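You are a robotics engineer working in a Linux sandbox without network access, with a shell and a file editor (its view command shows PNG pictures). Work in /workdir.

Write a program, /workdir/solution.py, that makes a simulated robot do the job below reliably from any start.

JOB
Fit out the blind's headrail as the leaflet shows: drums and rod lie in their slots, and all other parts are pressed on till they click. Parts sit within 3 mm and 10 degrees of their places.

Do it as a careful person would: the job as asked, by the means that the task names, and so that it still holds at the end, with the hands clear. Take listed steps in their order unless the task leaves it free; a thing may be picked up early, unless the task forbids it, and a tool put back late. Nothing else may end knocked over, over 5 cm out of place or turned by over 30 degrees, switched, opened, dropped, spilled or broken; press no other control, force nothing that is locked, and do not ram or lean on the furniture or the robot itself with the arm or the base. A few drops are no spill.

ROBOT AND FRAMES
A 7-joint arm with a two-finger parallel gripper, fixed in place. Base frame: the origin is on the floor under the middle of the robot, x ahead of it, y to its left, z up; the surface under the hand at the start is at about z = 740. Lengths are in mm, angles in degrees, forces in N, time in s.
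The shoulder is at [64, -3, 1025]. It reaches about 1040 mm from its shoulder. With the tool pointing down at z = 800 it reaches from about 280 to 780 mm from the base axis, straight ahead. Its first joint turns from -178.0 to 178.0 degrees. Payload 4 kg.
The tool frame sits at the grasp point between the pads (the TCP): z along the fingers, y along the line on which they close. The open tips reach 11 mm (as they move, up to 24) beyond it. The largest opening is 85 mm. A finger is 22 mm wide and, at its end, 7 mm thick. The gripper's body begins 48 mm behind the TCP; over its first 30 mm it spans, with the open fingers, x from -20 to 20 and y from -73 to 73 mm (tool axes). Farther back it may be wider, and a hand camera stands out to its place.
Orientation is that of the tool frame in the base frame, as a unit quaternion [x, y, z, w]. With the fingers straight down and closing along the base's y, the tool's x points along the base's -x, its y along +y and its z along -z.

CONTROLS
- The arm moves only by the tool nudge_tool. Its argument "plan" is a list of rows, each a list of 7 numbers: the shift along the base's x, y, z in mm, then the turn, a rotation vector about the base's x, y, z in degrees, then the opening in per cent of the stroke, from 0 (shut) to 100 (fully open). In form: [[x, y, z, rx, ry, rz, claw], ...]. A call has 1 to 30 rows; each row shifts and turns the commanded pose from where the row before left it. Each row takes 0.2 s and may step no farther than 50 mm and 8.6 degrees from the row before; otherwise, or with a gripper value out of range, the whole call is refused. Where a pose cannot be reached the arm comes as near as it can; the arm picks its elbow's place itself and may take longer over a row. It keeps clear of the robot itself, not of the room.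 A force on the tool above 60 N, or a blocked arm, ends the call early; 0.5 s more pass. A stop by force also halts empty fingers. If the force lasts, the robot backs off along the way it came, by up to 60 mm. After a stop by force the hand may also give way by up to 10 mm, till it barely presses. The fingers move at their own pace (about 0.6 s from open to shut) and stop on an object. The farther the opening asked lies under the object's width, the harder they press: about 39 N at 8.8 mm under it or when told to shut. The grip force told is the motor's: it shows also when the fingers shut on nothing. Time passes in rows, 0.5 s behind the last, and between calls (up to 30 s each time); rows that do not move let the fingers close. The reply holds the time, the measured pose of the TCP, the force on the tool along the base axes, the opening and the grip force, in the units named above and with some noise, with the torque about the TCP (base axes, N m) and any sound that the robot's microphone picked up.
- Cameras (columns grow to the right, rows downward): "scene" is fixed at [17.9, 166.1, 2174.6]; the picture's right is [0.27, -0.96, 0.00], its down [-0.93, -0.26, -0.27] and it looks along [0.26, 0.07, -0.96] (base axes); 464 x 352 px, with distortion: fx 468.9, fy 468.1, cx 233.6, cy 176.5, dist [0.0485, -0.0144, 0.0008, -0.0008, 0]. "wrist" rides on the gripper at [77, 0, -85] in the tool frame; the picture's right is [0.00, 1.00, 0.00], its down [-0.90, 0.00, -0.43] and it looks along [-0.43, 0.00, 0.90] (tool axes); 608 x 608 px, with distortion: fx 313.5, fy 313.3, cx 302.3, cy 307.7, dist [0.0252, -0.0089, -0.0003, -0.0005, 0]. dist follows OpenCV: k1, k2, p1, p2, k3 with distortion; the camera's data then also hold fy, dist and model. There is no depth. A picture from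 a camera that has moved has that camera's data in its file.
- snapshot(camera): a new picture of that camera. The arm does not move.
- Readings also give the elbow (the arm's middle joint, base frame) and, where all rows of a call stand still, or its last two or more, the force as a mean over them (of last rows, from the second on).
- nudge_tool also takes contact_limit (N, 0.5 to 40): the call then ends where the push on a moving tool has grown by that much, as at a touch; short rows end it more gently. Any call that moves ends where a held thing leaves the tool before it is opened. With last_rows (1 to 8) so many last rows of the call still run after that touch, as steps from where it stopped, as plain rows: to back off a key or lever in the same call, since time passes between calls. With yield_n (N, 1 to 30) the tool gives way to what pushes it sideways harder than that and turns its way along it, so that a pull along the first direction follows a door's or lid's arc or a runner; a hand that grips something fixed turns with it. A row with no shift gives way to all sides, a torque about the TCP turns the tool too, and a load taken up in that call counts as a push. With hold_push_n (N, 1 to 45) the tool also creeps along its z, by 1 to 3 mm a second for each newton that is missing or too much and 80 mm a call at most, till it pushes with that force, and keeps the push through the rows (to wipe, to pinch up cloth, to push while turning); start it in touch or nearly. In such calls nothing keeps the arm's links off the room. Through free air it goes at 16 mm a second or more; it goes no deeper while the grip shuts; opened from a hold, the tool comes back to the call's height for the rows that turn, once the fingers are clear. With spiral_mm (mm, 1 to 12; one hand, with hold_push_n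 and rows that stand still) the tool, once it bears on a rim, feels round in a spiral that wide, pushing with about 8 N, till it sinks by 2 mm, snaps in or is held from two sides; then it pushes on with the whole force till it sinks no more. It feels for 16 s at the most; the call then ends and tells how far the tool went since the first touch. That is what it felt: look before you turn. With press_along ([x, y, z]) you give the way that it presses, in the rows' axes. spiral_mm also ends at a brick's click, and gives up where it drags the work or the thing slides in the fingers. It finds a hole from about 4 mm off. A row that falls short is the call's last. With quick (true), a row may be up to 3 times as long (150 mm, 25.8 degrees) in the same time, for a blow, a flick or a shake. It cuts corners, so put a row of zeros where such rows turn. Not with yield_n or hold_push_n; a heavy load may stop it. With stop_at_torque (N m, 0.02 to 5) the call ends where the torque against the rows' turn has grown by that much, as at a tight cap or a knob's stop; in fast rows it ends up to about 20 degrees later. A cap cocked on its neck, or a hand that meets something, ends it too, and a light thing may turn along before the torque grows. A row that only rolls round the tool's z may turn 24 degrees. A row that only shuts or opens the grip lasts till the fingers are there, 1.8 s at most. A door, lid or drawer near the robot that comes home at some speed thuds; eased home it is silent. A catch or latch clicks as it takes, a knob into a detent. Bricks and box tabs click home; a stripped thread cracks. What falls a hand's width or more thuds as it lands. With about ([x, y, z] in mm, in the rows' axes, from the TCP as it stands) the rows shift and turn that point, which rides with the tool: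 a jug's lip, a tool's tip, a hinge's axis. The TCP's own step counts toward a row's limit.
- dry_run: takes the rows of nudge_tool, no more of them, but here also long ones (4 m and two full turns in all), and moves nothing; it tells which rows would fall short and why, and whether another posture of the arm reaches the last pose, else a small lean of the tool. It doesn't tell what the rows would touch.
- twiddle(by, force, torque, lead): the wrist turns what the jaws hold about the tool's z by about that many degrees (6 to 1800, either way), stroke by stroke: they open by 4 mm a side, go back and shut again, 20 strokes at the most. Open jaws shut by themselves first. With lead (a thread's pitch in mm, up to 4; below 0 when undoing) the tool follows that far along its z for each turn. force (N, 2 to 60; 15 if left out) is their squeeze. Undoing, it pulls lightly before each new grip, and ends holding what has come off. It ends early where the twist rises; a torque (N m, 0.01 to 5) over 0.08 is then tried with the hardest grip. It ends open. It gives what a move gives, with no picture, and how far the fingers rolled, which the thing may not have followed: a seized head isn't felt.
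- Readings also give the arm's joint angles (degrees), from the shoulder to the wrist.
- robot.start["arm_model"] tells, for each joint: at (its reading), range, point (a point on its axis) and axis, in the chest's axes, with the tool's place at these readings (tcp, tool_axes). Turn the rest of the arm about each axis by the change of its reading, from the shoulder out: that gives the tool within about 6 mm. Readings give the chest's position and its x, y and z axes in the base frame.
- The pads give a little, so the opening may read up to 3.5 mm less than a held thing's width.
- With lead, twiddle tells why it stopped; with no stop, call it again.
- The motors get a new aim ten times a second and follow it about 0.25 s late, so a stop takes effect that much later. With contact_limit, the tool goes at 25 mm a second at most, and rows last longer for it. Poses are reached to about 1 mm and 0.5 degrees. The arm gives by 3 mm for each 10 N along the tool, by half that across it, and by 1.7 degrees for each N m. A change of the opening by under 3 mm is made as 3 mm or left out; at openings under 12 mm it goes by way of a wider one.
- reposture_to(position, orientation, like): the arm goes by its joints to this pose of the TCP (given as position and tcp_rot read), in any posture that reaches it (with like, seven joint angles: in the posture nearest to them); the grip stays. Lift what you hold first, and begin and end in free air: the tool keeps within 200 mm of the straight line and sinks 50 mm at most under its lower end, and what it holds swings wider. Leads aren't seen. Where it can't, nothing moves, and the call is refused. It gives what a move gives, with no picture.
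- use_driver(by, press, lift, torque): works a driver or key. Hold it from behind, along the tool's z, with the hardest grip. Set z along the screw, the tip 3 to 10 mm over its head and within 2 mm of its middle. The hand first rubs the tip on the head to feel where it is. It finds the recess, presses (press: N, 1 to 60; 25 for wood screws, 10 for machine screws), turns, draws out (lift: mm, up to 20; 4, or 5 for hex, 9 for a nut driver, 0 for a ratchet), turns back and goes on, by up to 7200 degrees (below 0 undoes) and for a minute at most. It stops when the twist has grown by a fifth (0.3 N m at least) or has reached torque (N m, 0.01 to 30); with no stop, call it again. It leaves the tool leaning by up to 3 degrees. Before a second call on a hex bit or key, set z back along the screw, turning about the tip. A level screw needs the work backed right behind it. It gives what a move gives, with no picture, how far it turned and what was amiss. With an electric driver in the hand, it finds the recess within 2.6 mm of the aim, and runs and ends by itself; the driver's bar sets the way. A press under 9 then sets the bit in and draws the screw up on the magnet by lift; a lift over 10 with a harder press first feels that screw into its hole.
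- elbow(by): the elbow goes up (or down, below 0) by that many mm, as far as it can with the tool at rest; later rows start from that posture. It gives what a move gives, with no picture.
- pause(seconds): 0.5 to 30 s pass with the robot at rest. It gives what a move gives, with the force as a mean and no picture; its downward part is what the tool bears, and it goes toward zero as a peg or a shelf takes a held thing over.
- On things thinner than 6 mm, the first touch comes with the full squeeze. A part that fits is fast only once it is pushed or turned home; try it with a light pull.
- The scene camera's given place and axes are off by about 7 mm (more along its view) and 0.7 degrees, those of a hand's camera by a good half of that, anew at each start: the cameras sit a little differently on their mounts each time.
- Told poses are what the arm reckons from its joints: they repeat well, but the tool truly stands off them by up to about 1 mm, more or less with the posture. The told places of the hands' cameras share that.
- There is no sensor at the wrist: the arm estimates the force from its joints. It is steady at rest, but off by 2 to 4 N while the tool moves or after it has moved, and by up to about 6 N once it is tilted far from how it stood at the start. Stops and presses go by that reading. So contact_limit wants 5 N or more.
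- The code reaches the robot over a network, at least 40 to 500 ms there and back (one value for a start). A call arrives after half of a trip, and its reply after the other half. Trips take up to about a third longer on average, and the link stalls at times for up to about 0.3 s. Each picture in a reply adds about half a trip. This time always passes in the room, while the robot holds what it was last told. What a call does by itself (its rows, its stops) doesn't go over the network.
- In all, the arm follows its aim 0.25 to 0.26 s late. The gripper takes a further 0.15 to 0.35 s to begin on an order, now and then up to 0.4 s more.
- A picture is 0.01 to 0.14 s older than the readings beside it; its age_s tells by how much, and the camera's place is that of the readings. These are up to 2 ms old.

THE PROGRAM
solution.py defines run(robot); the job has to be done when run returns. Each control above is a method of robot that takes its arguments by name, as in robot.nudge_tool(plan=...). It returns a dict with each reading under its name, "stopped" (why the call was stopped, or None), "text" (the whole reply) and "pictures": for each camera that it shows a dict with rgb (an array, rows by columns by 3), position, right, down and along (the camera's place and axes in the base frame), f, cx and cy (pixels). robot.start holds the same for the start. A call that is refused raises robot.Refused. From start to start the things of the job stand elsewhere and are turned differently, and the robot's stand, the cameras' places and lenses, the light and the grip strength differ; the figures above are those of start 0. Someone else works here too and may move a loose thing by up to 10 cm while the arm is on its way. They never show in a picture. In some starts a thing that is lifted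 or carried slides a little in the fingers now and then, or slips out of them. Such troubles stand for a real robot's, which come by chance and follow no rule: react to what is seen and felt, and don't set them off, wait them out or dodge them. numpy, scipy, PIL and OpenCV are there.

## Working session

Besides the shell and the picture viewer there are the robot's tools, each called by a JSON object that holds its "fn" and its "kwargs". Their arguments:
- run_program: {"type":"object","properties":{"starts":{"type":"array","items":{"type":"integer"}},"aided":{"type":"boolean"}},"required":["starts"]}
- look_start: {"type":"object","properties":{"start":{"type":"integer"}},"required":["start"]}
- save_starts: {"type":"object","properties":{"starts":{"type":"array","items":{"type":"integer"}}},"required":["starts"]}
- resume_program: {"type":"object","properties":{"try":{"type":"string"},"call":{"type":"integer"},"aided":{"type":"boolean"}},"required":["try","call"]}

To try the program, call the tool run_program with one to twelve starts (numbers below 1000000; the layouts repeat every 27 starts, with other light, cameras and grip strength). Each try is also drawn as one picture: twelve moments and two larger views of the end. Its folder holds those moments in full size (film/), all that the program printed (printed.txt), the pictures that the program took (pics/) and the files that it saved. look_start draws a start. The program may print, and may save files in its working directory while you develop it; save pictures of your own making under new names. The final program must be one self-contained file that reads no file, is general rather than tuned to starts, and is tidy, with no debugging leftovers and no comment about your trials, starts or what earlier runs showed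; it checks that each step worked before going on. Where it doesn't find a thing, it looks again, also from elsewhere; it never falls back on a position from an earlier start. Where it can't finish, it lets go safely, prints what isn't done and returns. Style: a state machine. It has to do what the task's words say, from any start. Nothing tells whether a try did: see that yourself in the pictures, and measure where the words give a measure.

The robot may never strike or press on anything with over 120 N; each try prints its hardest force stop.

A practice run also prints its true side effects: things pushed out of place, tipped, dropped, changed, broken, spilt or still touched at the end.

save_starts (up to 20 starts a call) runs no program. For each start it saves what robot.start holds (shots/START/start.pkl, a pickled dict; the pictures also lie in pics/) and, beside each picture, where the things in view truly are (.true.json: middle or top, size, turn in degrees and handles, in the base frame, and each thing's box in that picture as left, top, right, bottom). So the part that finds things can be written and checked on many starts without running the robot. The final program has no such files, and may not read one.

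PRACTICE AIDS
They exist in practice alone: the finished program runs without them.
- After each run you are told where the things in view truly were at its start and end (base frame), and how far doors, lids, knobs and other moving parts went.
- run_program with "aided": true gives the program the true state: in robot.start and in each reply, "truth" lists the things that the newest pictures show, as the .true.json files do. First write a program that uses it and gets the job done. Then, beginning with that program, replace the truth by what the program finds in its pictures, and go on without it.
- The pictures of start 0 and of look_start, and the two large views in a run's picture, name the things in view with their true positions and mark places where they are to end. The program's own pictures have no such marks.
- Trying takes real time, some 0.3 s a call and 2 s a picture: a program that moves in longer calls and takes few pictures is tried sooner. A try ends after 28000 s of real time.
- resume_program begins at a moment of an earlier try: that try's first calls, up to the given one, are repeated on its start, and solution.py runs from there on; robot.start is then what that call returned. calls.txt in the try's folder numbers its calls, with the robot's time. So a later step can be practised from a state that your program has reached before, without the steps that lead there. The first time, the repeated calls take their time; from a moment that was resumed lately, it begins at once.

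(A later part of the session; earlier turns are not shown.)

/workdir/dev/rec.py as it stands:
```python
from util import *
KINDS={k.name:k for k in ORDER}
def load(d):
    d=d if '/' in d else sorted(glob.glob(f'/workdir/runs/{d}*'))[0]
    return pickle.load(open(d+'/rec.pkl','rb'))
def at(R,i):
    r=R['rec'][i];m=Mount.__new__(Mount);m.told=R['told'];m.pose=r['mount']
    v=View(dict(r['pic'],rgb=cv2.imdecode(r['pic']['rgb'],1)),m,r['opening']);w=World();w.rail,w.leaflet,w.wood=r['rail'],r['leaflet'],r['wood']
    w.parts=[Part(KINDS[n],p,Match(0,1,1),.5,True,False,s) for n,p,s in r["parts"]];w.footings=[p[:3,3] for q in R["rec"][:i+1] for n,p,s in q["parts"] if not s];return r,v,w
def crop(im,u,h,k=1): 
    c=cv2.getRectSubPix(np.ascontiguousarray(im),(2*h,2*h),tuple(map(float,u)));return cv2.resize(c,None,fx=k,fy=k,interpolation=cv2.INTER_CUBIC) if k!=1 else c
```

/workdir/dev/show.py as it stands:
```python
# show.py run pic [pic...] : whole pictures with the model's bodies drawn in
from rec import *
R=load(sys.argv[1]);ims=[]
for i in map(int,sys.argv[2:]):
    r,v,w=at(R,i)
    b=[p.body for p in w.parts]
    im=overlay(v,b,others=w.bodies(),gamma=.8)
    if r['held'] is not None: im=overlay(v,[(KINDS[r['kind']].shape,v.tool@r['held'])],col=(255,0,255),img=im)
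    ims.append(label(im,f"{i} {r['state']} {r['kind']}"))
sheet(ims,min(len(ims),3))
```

```bash
cd /workdir/dev; export OMP_NUM_THREADS=1; grep -B16 -A22 'UNCLICK drum clip' ../runs/026_start167/log.txt | cut -c1-135 | awk 'NR<18||NR>30'; grep -A11 UNCLICK ../runs/026_start*/log.txt | grep -v '^--' | awk '/UNCLICK/{printf "\n%s %s %s: ", substr($1,13,12),$2,$3; next} /\[0.0 0.0 2.0 /{match($0,/F\[[^]]*\]/); split(substr($0,RSTART+2,RLENGTH-3),a," "); printf "%s ", a[3]; if ($0~/pop/) printf "POP"}'; echo; sed -n 720,740p ../runs/026_start169/log.txt | cut -c1-150; python3 show.py 026_start169 88 89 90
```

```text
  track [0.7 -0.1 0.6 0.2 2.7 -0.1] edges 0.80 colour 0.67
LINE_UP t=1736 drum clip (155, 0, 35.3)
    736 [-0.3 -1.0 0.0 -0.2 -0.1 -0.4] c0 -> [495.2 64.8 867.8] F[0.6 -0.1 0.2] o12.1 
    737 [-0.1 0.1 -17.3 -0.1 -0.0 0.1] c0 -> [495.4 64.6 850.5] F[-1.0 -1.0 0.3] o12.1 
    pic 143
  track [0.9 -0.2 -0.1 0.0 2.4 0.1] edges 0.80 colour 0.68
  rail [0.5 0.1 -0.2 0.0 0.0 -0.0]
INSERT t=1740 drum clip (155, 0, 35.3)
    739 [-0.1 -0.3 0.0 0.0 0.0 0.0] c0 -> [495.4 64.7 850.5] F[-0.9 -1.1 0.3] o12.1 
    740 [-0.1 -0.0 -14.8 0.0 0.1 0.1] c0 -> [495.4 64.5 835.8] F[-0.4 -0.6 -0.4] o12.1 
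    741 [-0.1 0.1 -15.0 0.0 0.1 0.1] c0 -> [495.2 64.4 822.8] F[-1.2 0.1 4.1] o12.1 
    742 [0.0 0.0 -2.0 0.0 0.0 0.0] c0 -> [495.5 64.4 822.7] F[-2.2 -0.1 8.1] o12.1 
    743 [0.0 0.0 -2.0 0.0 0.0 0.0] c0 -> [495.5 64.5 822.6] F[-3.3 -0.3 12.2] o12.1 
    744 [0.0 0.0 -2.0 0.0 0.0 0.0] c0 -> [495.6 64.5 822.5] F[-4.4 -0.6 16.1] o12.1 
    745 [0.0 0.0 -2.0 0.0 0.0 0.0] c0 -> [495.4 64.7 821.7] F[-4.8 -0.1 19.1] o12.1  heard: snap
    746 [0.0 0.0 6.9 0.0 0.0 0.0] c0 -> [495.4 64.7 821.8] F[-1.2 0.5 5.2] o12.1 
UNCLICK drum clip
VERIFY t=1778 drum clip (155, 0, 35.3)
    pic 144
  rail [0.7 -0.1 -0.3 0.0 0.0 -0.0]
  verify [0.0 0.8 1.6 -0.5 0.2 0.0] support 0.81 161
CHOOSE t=1778 drum clip (155, 0, 35.3)
EXAMINE t=1778 end brace (-269, 0, 18)
    761 [-170.8 71.2 -1.1 -11.9 7.3 -62.3] c25 -> [324.7 135.2 853.8] F[0.7 -0.5 0.5] o20.9 
    pic 145
    763 [-24.4 -11.7 -9.8 6.9 -13.6 -0.1] c25 -> [300.4 124.2 844.3] F[-0.2 0.8 0.3] o20.9 

start167/log drum cradle: 0.8 -4.1 -9.6 -14.1 -16.5 -0.3 POP
start167/log drum clip: 0.7 -1.1 -0.8 -1.4 -1.8 -1.8 -1.9 -1.6 
start167/log end brace: 3.1 0.3 -2.5 -5.3 -8.1 -10.9 -13.7 -16.6 
start167/log valance hook: 0.9 -4.6 -10.8 0.5 POP
start168/log drum clip: 3.2 0.2 -1.2 -1.0 -0.6 -0.3 -0.8 -0.7 
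start168/log end brace: 0.9 -4.3 -10.3 2.1 POP
start168/log end brace: 5.0 1.6 -1.8 -5.1 -8.5 -11.8 1.8 POP
start168/log valance hook: 3.1 -2.8 -8.7 -3.9 POP
start169/log drum cradle: 0.8 -2.4 -5.7 -8.9 -12.1 -15.2 0.4 POP
start169/log drum cradle: 2.2 -2.1 -7.5 -13.0 -16.4 -19.5 1.9 POP
start169/log tilt gear: -1.6 -4.7 -7.9 -10.9 -14.0 -17.2 -0.3 POP
start170/log drum cradle: 2.8 -1.8 -7.2 -13.3 -17.3 -1.4 POP
start170/log drum clip: 0.3 -1.8 -2.2 -2.3 -1.6 -1.9 -1.7 -1.6 
start170/log end brace: 2.5 -1.0 -4.6 -8.1 -11.8 -15.3 -0.8 POP
start170/log valance hook: 0.6 -4.8 -10.9 -0.2 POP
start171/log drum cradle: -2.6 -6.4 -10.3 -14.1 -17.7 -1.1 POP
start171/log tilt gear: 2.4 -1.2 -4.8 -8.6 -12.3 -16.0 0.5 POP
tilt rod: it slipped out of the fingers
RECOVER t=1084 tilt rod (-12.5, 0, 36.5)
    505 [0.0 0.0 0.0 0.0 0.0 0.0] c0 -> [777.9 -68.6 868.7] F[-2.1 -2.0 -0.3] o0.0 
    506 repo -> [666.5 -76.6 1111.5] F[-0.4 -2.1 -2.0] o0.0 
    pic 88
CHOOSE t=1090 tilt rod (-12.5, 0, 36.5)
EXAMINE t=1090 tilt rod (-12.5, 0, 36.5)
    508 [-92.8 11.7 -95.7 -2.3 -19.9 0.1] c0 -> [573.4 -64.7 1015.7] F[0.3 -2.2 1.2] o0.0 
    pic 89
    510 [130.3 -185.6 -156.4 4.9 19.2 -14.3] c0 -> [703.7 -251.3 859.3] F[-0.1 -1.5 2.0] o0.0 
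    pic 90
    512 [24.4 345.4 17.1 1.4 15.0 29.4] c0 -> [727.2 94.9 876.1] F[1.5 -1.8 -0.3] o0.0 
    pic 91
CHOOSE t=1101 tilt rod (-12.5, 0, 36.5)
APPROACH t=1101 tilt rod (-12.5, 0, 36.5)
  plan seat axis [0.0 -1.0 0.0] lean 0>0 tip [22.0 0.0 -1.5] w5.9 slack 16 flat edges 0.85 path 5
DRAG t=1101 tilt rod (-12.5, 0, 36.5)
    514 [0.0 0.0 0.0 0.0 0.0 0.0] c0 -> [727.3 94.6 876.3] F[1.5 -1.8 -0.3] o0.0 
tilt rod: the hand cannot get round it
RECOVER t=1108 tilt rod (-12.5, 0, 36.5)
    515 [0.0 0.0 0.0 0.0 0.0 0.0] c0 -> [727.3 94.6 876.3] F[1.4 -1.8 -0.3] o0.0 
```

View /workdir/tmp/a.png

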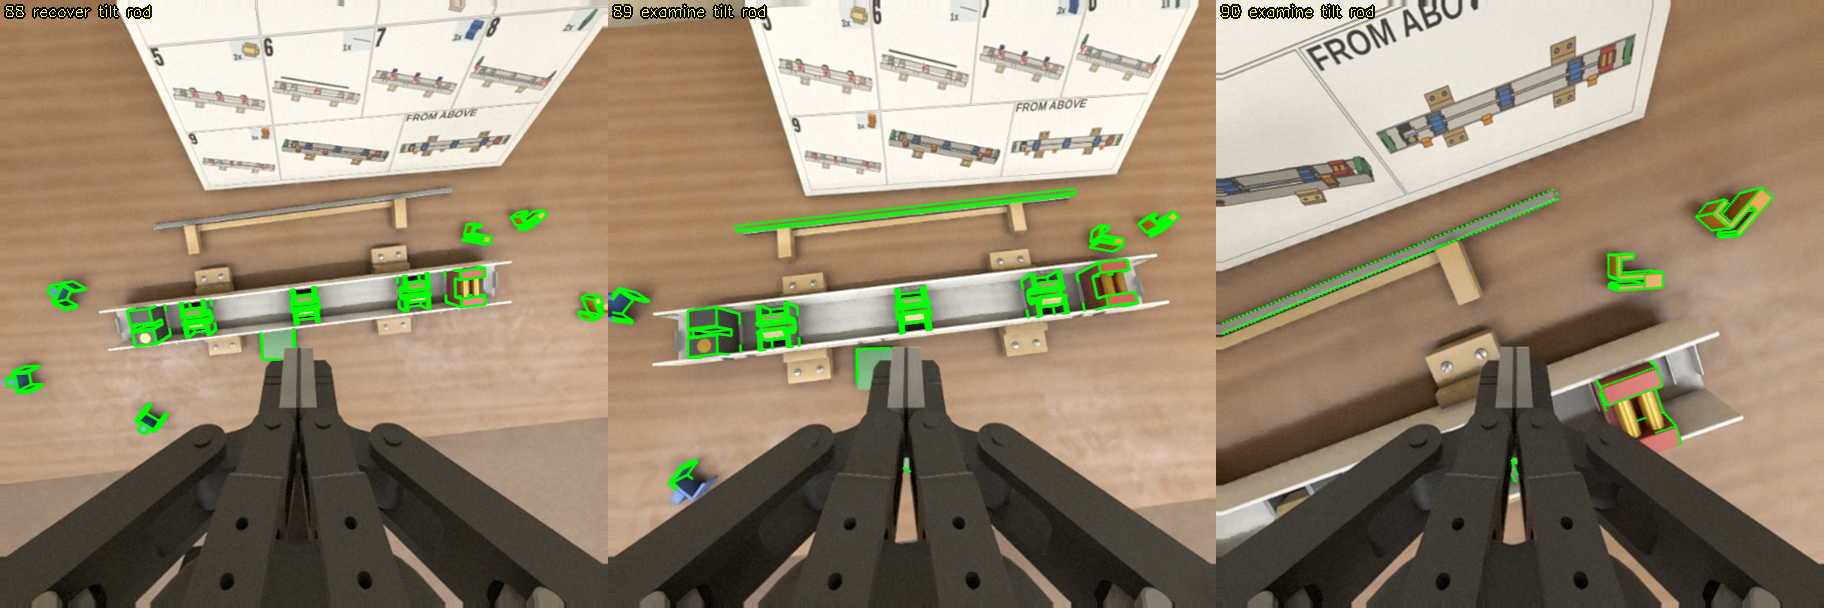

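```bash
cd /workdir; ls; wc -l src/*.py; cat src/00_head.py src/10_shapes.py src/60_planner.py
```

```text
dev
pics
runs
shots
solution.py
src
src_v19
src_v20
src_v21
start0
tmp
   101 src/00_head.py
   239 src/10_shapes.py
   221 src/20_view.py
   104 src/30_scene.py
   395 src/40_parts.py
    53 src/45_heights.py
   225 src/47_world.py
   183 src/50_arm.py
   100 src/55_pilot.py
   327 src/60_planner.py
   510 src/70_job.py
  2458 total
"""Fit out a blind's headrail.

The program finds the rail, calibrates the hand camera on the rail and the finger pads, and
surveys the table. It then fits the parts in the leaflet's order: each is stood upright if it
lies otherwise, taken from above, lined up with its seat by sight, put in and checked.

Lengths are in mm, angles in degrees, and poses are 4 x 4 matrices in the base frame.
The rail's frame has its origin on the table under the rail's middle, x from the TILT end to
the LOCK end and y to the back. A part's frame has the same axes when it sits in the rail, and
its origin in the middle of its underside.
"""
import collections
import enum
import functools
import itertools
from dataclasses import astuple, dataclass, replace

import cv2
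import numpy as np
from numpy.linalg import inv, norm
from scipy.spatial import ConvexHull
from scipy.spatial.transform import Rotation

TABLE = 740.0
X, Y, Z = np.eye(3)


class Trouble(Exception):
    """A step did not work out."""


# ------------------------------------------------------------------------------------ geometry

def unit(v):
    v = np.asarray(v, float)
    return v / norm(v, axis=-1, keepdims=True)


def shift(*offset):
    pose = np.eye(4)
    pose[:3, 3] = np.hstack(offset)
    return pose


def turn(vector):
    """The pose that turns by a rotation vector."""
    pose = np.eye(4)
    pose[:3, :3] = cv2.Rodrigues(np.radians(np.asarray(vector, float)))[0]
    return pose


def frame(origin, z, x):
    """The pose with this z axis and an x axis as near as possible to the given one."""
    z = unit(z)
    x = unit(x - z * np.dot(x, z))
    pose = shift(origin)
    pose[:3, :3] = np.c_[x, np.cross(z, x), z]
    return pose


def apply(pose, points):
    return np.asarray(points, float) @ pose[:3, :3].T + pose[:3, 3]


def raised(pose, height):
    return shift(0, 0, height) @ pose


def twist(step):
    """The pose for a shift and a rotation vector, given as six numbers."""
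    return shift(step[:3]) @ turn(step[3:])


def difference(start, end):
    """The shift and the rotation vector from one pose to another, in their common axes."""
    rotation = Rotation.from_matrix(end[:3, :3] @ start[:3, :3].T)
    return np.r_[end[:3, 3] - start[:3, 3], rotation.as_rotvec(degrees=True)]


def moved(pose, way):
    """A pose after a shift and a turn about its own origin, given as in difference()."""
    return shift(way[:3]) @ turned(pose, way[3:], pose[:3, 3])


def turned(pose, vector, point):
    """A pose after a turn about a point."""
    return shift(point) @ turn(vector) @ shift(-point) @ pose


def angle_between(a, b):
    return np.degrees(np.arccos(np.clip(np.dot(unit(a), unit(b)), -1, 1)))


def span(low, high, step):
    """Evenly spaced values from low to high, at most a step apart."""
    return np.linspace(low, high, int(np.ceil((high - low) / step - 1e-9)) + 1)


def grid(*axes):
    return np.stack(np.meshgrid(*axes, indexing='ij'), -1).reshape(-1, len(axes))


# -------------------------------------------------------------------------------------- shapes

def prism(profile, low, high, axis=0):
    """A convex profile drawn out along an axis, as its two rings of corners."""
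    profile = np.array(profile, float)
    return np.array([np.insert(profile, axis, end, axis=1) for end in (low, high)])


def box(x0, x1, y0, y1, z0, z1):
    return prism([(y0, z0), (y1, z0), (y1, z1), (y0, z1)], x0, x1)


def ring(radius, a=0.0, b=0.0, sides=8):
    """A regular polygon whose sides lie at this distance from the point (a, b)."""
    angles = (np.arange(sides) + 0.5) * 2 * np.pi / sides
    return np.c_[np.cos(angles), np.sin(angles)] * radius / np.cos(np.pi / sides) + [a, b]


def mirrored(pieces, axis):
    return list(pieces) + [piece * (1 - 2 * np.eye(3)[axis]) for piece in pieces]


def sides_of(loop):
    return list(zip(loop, np.roll(loop, -1, axis=0)))


class Shape:
    """A union of convex prisms. Marks are painted outlines; trim is round and has another colour."""

    def __init__(self, pieces, step=1.5, marks=(), trim=()):
        self.body, self.trim, self.marks, self.step = pieces, list(trim), marks, step
        self.pieces = self.body + self.trim
        self.corners = np.vstack([piece.reshape(-1, 3) for piece in self.pieces])
        self.centre = (self.corners.min(0) + self.corners.max(0)) / 2
        self.radius = norm(self.corners - self.centre, axis=1).max()

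    def planes(self):
        return [np.unique(ConvexHull(piece.reshape(-1, 3)).equations.round(5), axis=0)
                for piece in self.pieces]

    def sample(self, segments):
        points, ways = [np.empty((0, 3))], [np.empty((0, 3))]
        for a, b in segments:
            length = norm(b - a)
            if length > 1.5:
                count = max(1, int(length / self.step))
                points.append(a + np.outer((np.arange(count) + 0.5) / count, b - a))
                ways.append(np.tile((b - a) / length, (count, 1)))
        return np.vstack(points), np.vstack(ways)

    def edges(self):
        """Points along the creases and marks, and the edges' directions there."""
        points, ways = self.sample([segment for a, b in self.body
                                    for segment in sides_of(a) + sides_of(b) + list(zip(a, b))])
        u = unit(np.cross(ways, [0.3, 0.5, 0.81]))
        v = np.cross(ways, u)
        filled = np.mean([self.contains(points + 0.2 * (np.cos(a) * u + np.sin(a) * v))
                          for a in np.arange(24) * np.pi / 12 + 0.01], axis=0)
        crease = (abs(filled - 0.5) > 0.07) & (filled < 0.9)
        painted, along = self.sample([side for mark in self.marks for side in sides_of(mark)])
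        return np.vstack([points[crease], painted]), np.vstack([ways[crease], along])

    def skin(self, step):
        """Points all over the pieces' faces, about a step apart."""
        points = []
        for a, b in self.pieces:
            middle = a.mean(0)
            rims = [np.vstack([np.linspace(p, q, int(norm(q - p) / step) + 2)[:-1] for p, q in
                               sides_of(middle + (a - middle) * scale)])
                    for scale in 1 - np.arange(0, 1, step / norm(a - middle, axis=1).max())]
            way = b[0] - a[0]
            points += [rims[0] + way * t for t in span(0, 1, step / norm(way))]
            points += [rim + way * t for rim in rims[1:] for t in (0, 1)]
        return np.vstack(points)

    def surface(self):
        """Points spread evenly over the outside, and the outward normals there."""
        points, normals = [], []
        for piece, planes in zip(self.pieces, self.planes):
            for plane in planes:
                face = frame(-plane[:3] * plane[3], plane[:3], np.array([0.99, 0.1, 0.1]))
                flat = apply(inv(face), piece.reshape(-1, 3))
                spots = apply(face, grid(*[np.arange(flat[:, k].min() + 0.5, flat[:, k].max(), self.step)
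                                           for k in (0, 1)], [0]))
                spots = spots[(spots @ planes[:, :3].T + planes[:, 3]).max(1, initial=-1) < 0.01]
                spots = spots[~self.contains(spots + 0.1 * plane[:3])]
                points.append(spots)
                normals.append(np.tile(plane[:3], (len(spots), 1)))
        return np.vstack(points), np.vstack(normals)

    def daylight(self):
        """Directions all round, and how much light each point of the surface gets from each."""
        points, normals = self.surface
        ways = unit(np.array([w for w in grid(*[(-1, -0.4, 0.4, 1)] * 3) if abs(w).max() == 1]))
        return ways, np.array([np.maximum(normals @ way, 0) * ~self.hides(points, 1e4 * way) for way in ways])

    def contains(self, points):
        return np.any([(points @ p[:, :3].T + p[:, 3]).max(1) < 0 for p in self.planes], axis=0)

    def hides(self, points, eye):
        """Which points the shape hides from an eye, all in the shape's frame."""
        length = norm(eye - points, axis=1)
        ways = (eye - points) / length[:, None]
        hidden = np.zeros(len(points), bool)
        near = norm(np.cross(self.centre - points, ways), axis=1) < self.radius
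        points, ways, length = points[near], ways[near], length[near]
        for planes in self.planes if near.any() else ():
            rate = planes[:, :3] @ ways.T
            rate[abs(rate) < 1e-9] = 1e-9
            reach = -(planes[:, :3] @ points.T + planes[:, 3:] + 0.02) / rate
            enter = np.where(rate < 0, reach, 0).max(0)
            hidden[near] |= enter + 0.02 < np.where(rate > 0, reach, length).min(0)
        return hidden


def cradle_shape():
    horn = prism([(8.2, 14.4), (24.35, 14.4), (24.35, 30.1), (9.5, 30.1), (8.2, 28)], 13.55, 17)
    wall = [box(13.55, 17, -24.35, 24.35, 3.6, 14.4)] + mirrored([horn], 1)
    return Shape([box(-17, 17, -24.35, 24.35, 0, 3.6)] + mirrored(wall, 0))


def gear_shape():
    foot = [(-23.2, 0), (23.2, 0), (24.5, 1.2), (24.5, 18.7), (-24.5, 18.7), (-24.5, 1.2)]
    cheek = [(3.5, 18.7), (24.5, 18.7), (24.5, 46), (5.05, 46), (3.5, 44)]
    return Shape([prism(foot, -14.95, 14.95), box(-14.95, -10.3, -3.5, 3.5, 18.7, 44.8)]
                 + mirrored([prism(cheek, -14.95, 14.95)], 1))


def lock_shape():
    return Shape([box(-15.9, 15.9, -24.35, 24.35, 0, 29.9)]
                 + mirrored([box(-15.9, 15.9, 12.8, 24.35, 29.9, 45.7)], 1),
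                 trim=mirrored([prism(ring(4, 8, 38.2), -12.8, 12.8, 1)], 0))


def drum_shape():
    def slotted(radius, flat, ridge, mouth, low, high):
        half = [(3.4, -radius), (max(flat, 3.5), -radius), (radius, -flat), (radius, flat), ridge, (3.4, mouth)]
        return (mirrored([prism(np.add(half, (0, 13.55)), low, high)], 1)
                + [box(low, high, -3.4, 3.4, 13.55 - radius, 10.55)])
    return Shape(slotted(13.55, 5.6, (5.6, 13.5), 11.8, -12.5, 12.5)
                 + mirrored(slotted(7.6, 3.2, (5.05, 7.2), 4.4, 12.5, 18.9), 0))


def clip_shape():
    leg = [(15.3, 0), (16.8, 0), (16.8, 18.25), (13.95, 18.25), (13.95, 1.8)]
    return Shape([box(-11.9, 11.9, -16.8, 16.8, 18.25, 21), box(-11.9, 11.9, -5.9, 5.9, 21, 32.65)]
                 + mirrored([prism(leg, -11.9, 11.9)], 1))


def brace_shape():
    plate = [(-22.7, 0), (22.7, 0), (24.8, 1.9), (24.8, 47.55), (-24.8, 47.55), (-24.8, 1.9)]
    return Shape([prism(plate, -6.9, 6.9)])


def hook_shape():
    leg = [(2.95, 0), (4.9, 0), (4.9, 18), (1.8, 18), (1.8, 1.45)]
    return Shape([box(-9.9, 9.9, -4.9, 4.9, 18, 29.7), box(-9.9, 9.9, -17.95, -4.9, 0, 2.9),
                  box(-9.9, 9.9, -17.95, -15.1, 2.9, 10.75)] + mirrored([prism(leg, -9.9, 9.9)], 1))


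RAIL_END, RAIL_INSIDE, RAIL_OUTSIDE, RAIL_FLOOR, RAIL_TOP = 280, 25.8, 28.4, 18, 56.8
DRUM_SEATS, GEAR_SEAT, LOCK_SEAT = (-155, 0, 155), -222, 223.5
BRACE_SEATS, HOOK_SEATS = (-269, 269), (-195, -50, 195)
ROD_STORE = (0, 107, 16)        # where the rod lies when it is on its rests


def rail_shape():
    """The rail with its ribs and labels, in its holders."""
    pieces = [box(-RAIL_END, RAIL_END, -RAIL_OUTSIDE, RAIL_OUTSIDE, 15, RAIL_FLOOR)]
    pieces += mirrored([box(-RAIL_END, RAIL_END, RAIL_INSIDE, RAIL_OUTSIDE, RAIL_FLOOR, RAIL_TOP)], 1)
    holder = [box(105, 155, -65, 65, 0, 15)] + mirrored([box(105, 155, RAIL_OUTSIDE, 40, 15, 26)], 1)
    pieces += mirrored(holder, 0)
    labels = []
    for seats, half, label in ((DRUM_SEATS, 17, 17), ((GEAR_SEAT,), 15, 15),
                               ((LOCK_SEAT,), 16, 15.5), (BRACE_SEATS, 7, None)):
        for x in seats:
            rib = box(half + 0.4, half + 3, -12, 12, RAIL_FLOOR, RAIL_FLOOR + 7)
            pieces += [piece + X * x for piece in mirrored([rib], 0)]
            if label:
                labels.append(np.array([(x + side * label, RAIL_INSIDE - 0.1, z) for side, z
                                        in ((-1, 41), (1, 41), (1, 53.8), (-1, 53.8))]))
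    rib = box(11.4, 13.2, -RAIL_OUTSIDE - 2.5, -RAIL_OUTSIDE, 38, RAIL_TOP)
    pieces += [piece + X * x for x in HOOK_SEATS for piece in mirrored([rib], 0)]
    return Shape(pieces, 3.5, labels)


RAIL = rail_shape()
RESTS = Shape(mirrored([box(142, 158, 90, 130, 0, 16)], 0) + [box(-142, 142, 118, 130, 0, 8)], 3.5)
LEAFLET = Shape([prism([(0, 0), (150, 263), (300, 0)], -211, 211)], 8)
LEAFLET_SPACE = Shape([prism([(-12, 0), (138, 275), (310, 275), (310, 0)], -222, 222)])


# ------------------------------------------------------------------------------------- gripper

def tip_depth(opening):
    """How far the finger tips stand beyond the TCP."""
    return np.sqrt(57.5 ** 2 - (opening / 2 - 5.7) ** 2) - 33.6


def pad_pieces(opening):
    tip = tip_depth(opening)
    face = np.add([(-11, -37.4), (11, -37.4), (11, -3.4), (8, 0), (-8, 0), (-11, -3.4)], (0, tip))
    return mirrored([prism(face, opening / 2, opening / 2 + 6.8, 1)], 1)


def finger_pieces(opening):
    at = (opening / 2, tip_depth(opening))
    back = np.add([(6.8, -7), (12.5, -13), (14, -21), (6.8, -21)], at)
    knuckle = np.add([(6.8, -20), (14, -20), (30, -46), (6.8, -46)], at)
    return pad_pieces(opening) + mirrored([prism(back, -8, 8), prism(knuckle, -11, 11)], 1)


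def link_pieces(opening):
    y, tip = opening / 2, tip_depth(opening)
    inner = [(y + 1, tip - 38), (y + 14, tip - 38), (y + 14, tip - 48), (22, -84), (4, -80)]
    outer = [(y + 14, tip - 38), (y + 32, tip - 46), (63 + y / 5, -58 - y / 2), (62 + y / 5, -94), (22, -94)]
    return mirrored([prism(inner, -20, 20), prism(outer, -15, 15)], 1) + [prism(ring(38), -140, -62, 2)]


WRIST_AND_CAMERAS = Shape([prism(ring(48), -360, -140, 2), box(38, 102, -25, 25, -125, -70),
                           box(40, 95, -50, 50, -190, -135)])


@functools.lru_cache(maxsize=None)
def gripper_shape(opening):
    """The gripper in the tool's frame."""
    return Shape(finger_pieces(opening) + link_pieces(opening) + WRIST_AND_CAMERAS.pieces[:1])


@functools.lru_cache(maxsize=None)
def gripper_skin(opening):
    """Points on the fingers, and points on the rest of the hand."""
    return (Shape(finger_pieces(opening)).skin(3),
            np.vstack([Shape(link_pieces(opening)).skin(6), WRIST_AND_CAMERAS.skin(14)]))


# ------------------------------------------------------------------------------------ planning

@dataclass(eq=False)
class Grip:
    tool: np.ndarray            # the tool's pose in the part's frame
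    width: float
    cost: float
    flat: bool                  # the pads lie on flat faces; in a mere pinch the part may turn


@dataclass(frozen=True)
class Room:
    """How much room a grip is to have, and what it costs to make do with that."""
< truncated lines 380-434 >
...< low + 0.2) & (last > high - 0.2)]
            if len(touch) < 25 or norm(touch.std(0)) < 3:
                continue
            cost = max(14 - np.sqrt(len(touch)), 0) / 2 + max(8 - norm(touch.std(0)), 0)
        else:
            sides = lines[pad & (first < low + 0.7)], lines[pad & (last > high - 0.7)]
            if min(map(len, sides)) < 5:
                continue
            touch = np.array([side.mean(0) for side in sides])
            slant = norm(touch[0] - touch[1]) / (high - low)
            if slant > 0.45 or abs(touch[:, 0] - x).max() > 9 or high - low > 68:
                continue
            cost = 10 * slant + 30 / np.sqrt(pad.sum())
        cost += 0.25 * abs(touch[:, 0].mean() - x) + 0.1 * norm(touch.mean(0) - weight)
        found.append(Grip(axes @ shift(x, (low + high) / 2, tip - tip_depth(high - low)), high - low, cost, flat))
    return found, [Grip(grip.tool @ turn(Z * 180), grip.width, grip.cost, flat) for grip in found]


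def grip_axes(axis, angle):
    """Tool axes that close along one of a part's axes and point at an angle round it."""
    closing, along = np.eye(3)[axis], np.eye(3)[axis - 1]
    return turn(closing * angle) @ frame(np.zeros(3), along, np.cross(closing, along))


@functools.lru_cache(maxsize=None)
def flat_grips(kind, axis, angle):
    return find_grips(kind, grip_axes(axis, angle), True)


class Site:
    """The room for the hand round a part in some pose."""

    def __init__(self, world, part, pose):
        self.pose, middle = pose, apply(pose, part.kind.shape.centre)
        self.others = world.heights(middle, 700, 0.5, without=part)
        self.own = Heights([(part.kind.shape, pose)], middle, 2 * part.kind.shape.radius + 20, 0.5)

    def has_room(self, grip, room):
        """Whether the hand keeps off other things, shut and open."""
        tool = self.pose @ grip.tool
        if not above_table(tool, grip.width):
            return False
        fingers, rest = gripper_skin(round(grip.width + room.slack))
        return (self.others.gap(apply(tool, fingers), room.margin) > room.under
                and self.others.gap(apply(tool, gripper_skin(round(grip.width))[0]), room.margin) > room.under
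                and self.others.gap(apply(tool, rest), room.margin + 2) > room.under + 2)

    def admits(self, grip, room):
        """Whether the hand can come down to a grip and shut."""
        return self.has_room(grip, room) and self.own.gap(
            apply(self.pose @ grip.tool, np.vstack(gripper_skin(round(grip.width + room.slack)))), 1) > 1


def above_table(tool, width):
    """Whether the hand keeps off the bare table."""
    fingers, rest = (shape.corners @ tool[2, :3] for shape in (gripper_shape(round(width)), WRIST_AND_CAMERAS))
    return tool[2, 3] + min(fingers.min() - 2, rest.min() - 8) > TABLE


@dataclass(eq=False)
class Way:
    """Grips with the same axes, for bringing a part to its seat or to a pose on the bare table."""
    cost: float
    grips: list
    pose: np.ndarray
    seat: Site = None
    room: Room = None

    def admits(self, grip):
        return self.seat.admits(grip, self.room) if self.seat else above_table(self.pose @ grip.tool, grip.width)


class Planner:
    """Chooses grips, and places to turn parts over."""

    FITTING = {0: 0, 10: 1, 20: 2, 30: 3}                           # the cost of each lean of the hand
    SHIFTING = {0: 0, 15: 1, 30: 2, 45: 3, 60: 4}
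    TURNING = {25: 0, 30: 0.5, 20: 1.5, 60: 1.5, 65: 1.5, 70: 3}
    SWING = 2                                                       # its strain, see straight_carry()
    HANDLING = 10                                                   # the cost of setting a part down once more

    def __init__(self, world, kinematics):
        self.world, self.kinematics = world, kinematics

    def strain(self, tool):
        return self.kinematics.posture(raised(tool, 80), [tool])[1]

    def straight_carry(self, start, end):
        """A straight path up from one pose of the tool and down to another, and its strain.
        Where there is none, the arm has to swing from one posture into another."""
        lifted = raised(start, 80)
        options = [(path, self.kinematics.posture(lifted, path)[1]) for path in
                   ([start, lifted, *path, end] for path in straight_paths(lifted, raised(end, 80)))]
        path, strain = min(options, key=lambda option: option[1] + 0.01 * len(option[0]))
        return (path, strain) if strain < 1.4 else ([start], self.SWING + max(self.strain(start), self.strain(end)))

    def plans(self, part, seat):
        """Ways to get a part into its seat, or else nearer to that, best first."""
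        site = Site(self.world, part, part.pose)
        yield from self.feasible(part, site, seat, [*self.fittings(part, seat), *self.turnings(part)])
        yield from self.feasible(part, site, seat, self.pinches(part))
        if self.world.on_rail(part.middle):
            yield from self.feasible(part, site, seat, self.pinches(part), [CRAMPED_ROOM])

    def flat_ways(self, part, axis, leans):
        """The lists of grips along one of a part's axes, with the cost of their lean."""
        level = min(range(0, 360, 5), key=lambda angle: (part.pose @ grip_axes(axis, angle))[2, 2])
        for lean in {*leans, *(-lean for lean in leans)} if abs(part.up[axis]) < 0.6 else ():
            for grips in flat_grips(part.kind, axis, (level + lean) % 360):
                yield leans[abs(lean)], grips

    def fittings(self, part, seat):
        for symmetry in part.kind.symmetries if part.up[2] > 0.8 and not part.rough else ():
            place = Site(self.world, part, self.world.rail @ shift(seat) @ symmetry)
            for axis, room in itertools.product((0, 1), RAIL_ROOMS):
                for cost, grips in self.flat_ways(part, axis, self.FITTING):
                    yield Way(cost + room.cost, [g for g in grips if g.tool[2, 2] < -0.8], place.pose, place, room)

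    def turnings(self, part):
        kind = part.kind
        for up in kind.ups:
            leans = self.SHIFTING if angle_between(up, part.up) < 60 else self.TURNING
            if kind.turns_left(up) < kind.turns_left(part.up) + (leans is self.SHIFTING):
                for axis in np.flatnonzero(abs(up) < 0.05):
                    for cost, grips in self.flat_ways(part, axis, leans):
                        yield Way(cost + self.HANDLING * (1 + kind.turns_left(up)), grips, kind.resting(up))

    def pinches(self, part):
        rest = part.kind.grounded(shift(-part.middle) @ part.pose)
        for yaw, lean in itertools.product(range(0, 180, 15), (0, 15, -15, 30, -30, 50, -50)):
            tool = shift(-self.world.rail[:3, 3]) @ self.world.rail @ turn(Z * yaw) @ turn(Y * (180 + lean))
            for grips in find_grips(part.kind, inv(shift(-part.pose[:3, 3]) @ part.pose) @ tool, False):
                yield Way(abs(lean) / 15, grips, rest)

    def feasible(self, part, site, seat, ways, rooms=ROOMS):
        """A plan for each way that has a grip with room at both ends and is in reach, best first."""
        options = [(way.cost + grip.cost + room.cost, way, grip, room)
                   for way in ways for grip in way.grips for room in rooms]
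        settled, waiting = set(), []
        for cost, way, grip, room in sorted(options, key=lambda option: option[0]):
            while waiting and waiting[0].cost < cost:
                yield waiting.pop(0)
            if way not in settled and way.admits(grip) and site.admits(grip, room):
                settled.add(way)
                if max(self.strain(place.pose @ grip.tool) for place in (site, way.seat) if place) > 1.6:
                    continue
                target = way.pose if way.seat else self.free_place(part, grip, way.pose)
                if target is not None:
                    path, strain = self.straight_carry(part.pose @ grip.tool, target @ grip.tool)
                    waiting.append(Plan(part, grip, room, target, way.seat and seat, path, cost + 3 * strain))
                    waiting.sort(key=lambda plan: plan.cost)
        yield from waiting

    def still_suits(self, plan, grip):
        """Whether a part that is held like this can go to the plan's target."""
        tool, part = plan.target @ grip.tool, plan.part
        if self.strain(tool) > 2:
            return False
        if plan.seat:
            return tool[2, 2] < -0.8 and Site(self.world, part, plan.target).has_room(grip, LEAST_ROOM)
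        things = self.world.heights(tool[:3, 3], 800, 2, without=part, floor=TABLE - 20)
        hand = apply(tool, np.vstack(gripper_skin(round(grip.width + ROOMS[0].slack))))
        return (above_table(raised(tool, 1.5), grip.width) and things.gap(hand, 4) > 2 and
                (part.kind is ROD or things.gap(apply(plan.target, part.kind.shape.skin(6)), 6) > 0))

    def set_down(self, part, grip):
        """A plan for leaving a part that is in the fingers on the table. Where they stand out
        beyond it, it is let go a little above."""
        kind = part.kind
        ups = sorted(kind.ups, key=lambda up: 60 * kind.turns_left(up) + angle_between(up, -grip.tool[:3, 2]))
        for height, up in itertools.product((0, 6, 15), ups):
            rest = raised(kind.resting(up), height)
            if above_table(rest @ grip.tool, grip.width) or kind is ROD:
                target = self.free_place(part, grip, rest)
                if target is not None:
                    return Plan(part, grip, ROOMS[0], target)
        raise Trouble('there is no place to set it down')

    def sidestep(self, part):
        """The small level step that takes a part farthest from anything that it could catch on."""
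        things = self.world.heights(part.middle, 160, 0.5, without=part)
        outline = apply(part.pose, part.kind.shape.skin(3))
        steps = grid((0, -2.5, 2.5), (0, -2.5, 2.5), [0])
        return steps[np.argmax([min(things.elbow_room(outline + step).min(), 4) for step in steps])][:2]

    def open_ways(self, part):
        """Level ways that take a part away from other things and into easy reach, best first."""
        rail, aside = self.world.rail, apply(inv(self.world.rail), part.middle)[1]
        if self.world.on_rail(part.middle) and abs(aside) < RAIL_INSIDE:
            return [rail[:3, 1] * -10 * np.sign(aside), rail[:3, 0] * 15, rail[:3, 0] * -15]
        things, ground = self.world.heights(part.middle, 800, 1, without=part), self.world.ground()
        outline, found = apply(part.pose, part.kind.shape.skin(3)), []
        for angle in range(0, 360, 20):
            way = turn(Z * angle)[:3, 0] * 60
            rooms = [things.elbow_room(outline + share * way).min() for share in span(0, 1, 0.1)]
            before, after = (norm((ground - spot)[:, :2], axis=1).min() for spot in (part.middle, part.middle + way))
            if min(rooms) >= min(rooms[0], 4) - 1 and after < max(before, 20):
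                found.append((0.5 * max(abs(norm((part.middle + way)[:2]) - 550) - 100, 0) - min(rooms[-1], 50), way))
        return [way for _, way in sorted(found, key=lambda option: option[0])]

    def drags(self, part):
        """Poses in which the shut fingers touch a part's top, each with a way to draw it along."""
        site, (fingers, rest) = Site(self.world, part, part.pose), gripper_skin(0)
        weight = apply(part.pose, part.kind.weight_centre)
        for way, lean, heading, roll in itertools.product(
                self.open_ways(part)[:4], (0, 20, 40, 55), range(0, 360, 30), range(0, 360, 90)):
            tool = shift(weight) @ turn(Z * heading) @ turn(Y * (180 + lean)) @ turn(Z * roll) @ shift(0, 0, -tip_depth(0))
            tool = raised(tool, -site.own.gap(apply(tool, fingers), 0))
            hand, end = apply(tool, np.vstack([fingers, rest])), shift(way) @ tool
            if (min(site.others.gap(hand + share * way, 3) for share in span(0, 1, 0.2)) > 2
                    and self.kinematics.posture(raised(tool, 60), [tool, end])[1] < 1.5):
                yield tool, way

    def touches(self, part):
        """Poses in which the shut fingers touch the top of a fitted part, the deepest first."""
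        things, hand = self.world.heights(part.middle, 400, 0.5), np.vstack(gripper_skin(0))
        tools = [part.pose @ turn(Z * yaw) @ turn(Y * 180) for yaw in range(0, 360, 90)]
        tools = [raised(tool, -things.gap(apply(tool, hand), 1)) for tool in tools]
        return sorted(tools, key=lambda tool: tool[2, 3] + 2 * self.strain(tool))

    def next_grips(self, kind, rest):
        """The best grips for turning over a part that rests like this on a bare table."""
        found = []
        for way in self.turnings(Part(kind, rest)):
            if kind.turns_left(way.pose[2, :3]) < kind.turns_left(rest[2, :3]):
                found += [min(((way.cost + grip.cost, grip) for grip in way.grips if way.admits(grip)
                               and above_table(rest @ grip.tool, grip.width)),
                              key=lambda option: option[0], default=(np.inf, None))]
        return [grip for cost, grip in sorted(found, key=lambda option: option[0])[:2] if grip]

    def free_place(self, part, grip, rest):
        """A pose on the table where the hand can leave a part and take it up again, or None."""
        rail = self.world.rail
        if part.kind is ROD:
            return rail @ shift(ROD_STORE) @ turn(Z * 180 * (part.pose[:3, 0] @ rail[:3, 0] < 0))
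        things = self.world.heights(rail[:3, 3], 1800, 3, without=part, floor=TABLE - 20)
        spots = self.world.ground()
        free = things.elbow_room(spots)
        cost = (0.04 * norm(spots - part.middle, axis=1) - np.minimum(free, 80)
                + 0.15 * np.maximum(abs(norm(spots[:, :2], axis=1) - 550) - 100, 0))

        def suits(pose, grip):
            tool = pose @ grip.tool
            hand = apply(tool, np.vstack(gripper_skin(round(grip.width + ROOMS[0].slack))))
            return self.kinematics.within_reach(tool) and things.gap(hand, 12) > 12 and self.strain(tool) < 0.6

        onward, tried, found = self.next_grips(part.kind, rest), [], []
        heading = (part.pose @ grip.tool)[:3, 1]
        for spot in spots[[k for k in np.argsort(cost) if free[k] > 45]]:
            if len(tried) < 60 and len(found) < 40 and all(norm(spot - other) > 35 for other in tried):
                tried.append(spot)
                poses = [shift(spot[:2], 0) @ turn(Z * yaw) @ rest for yaw in range(0, 360, 20)]
                for pose in sorted(poses, key=lambda pose: -(pose @ grip.tool)[:3, 1] @ heading):
                    if suits(pose, grip) and (not onward or any(suits(pose, other) for other in onward)):
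                        if self.straight_carry(part.pose @ grip.tool, pose @ grip.tool)[1] < 0.9:
                            return pose
                        found.append(pose)
        return found[0] if found else None
```

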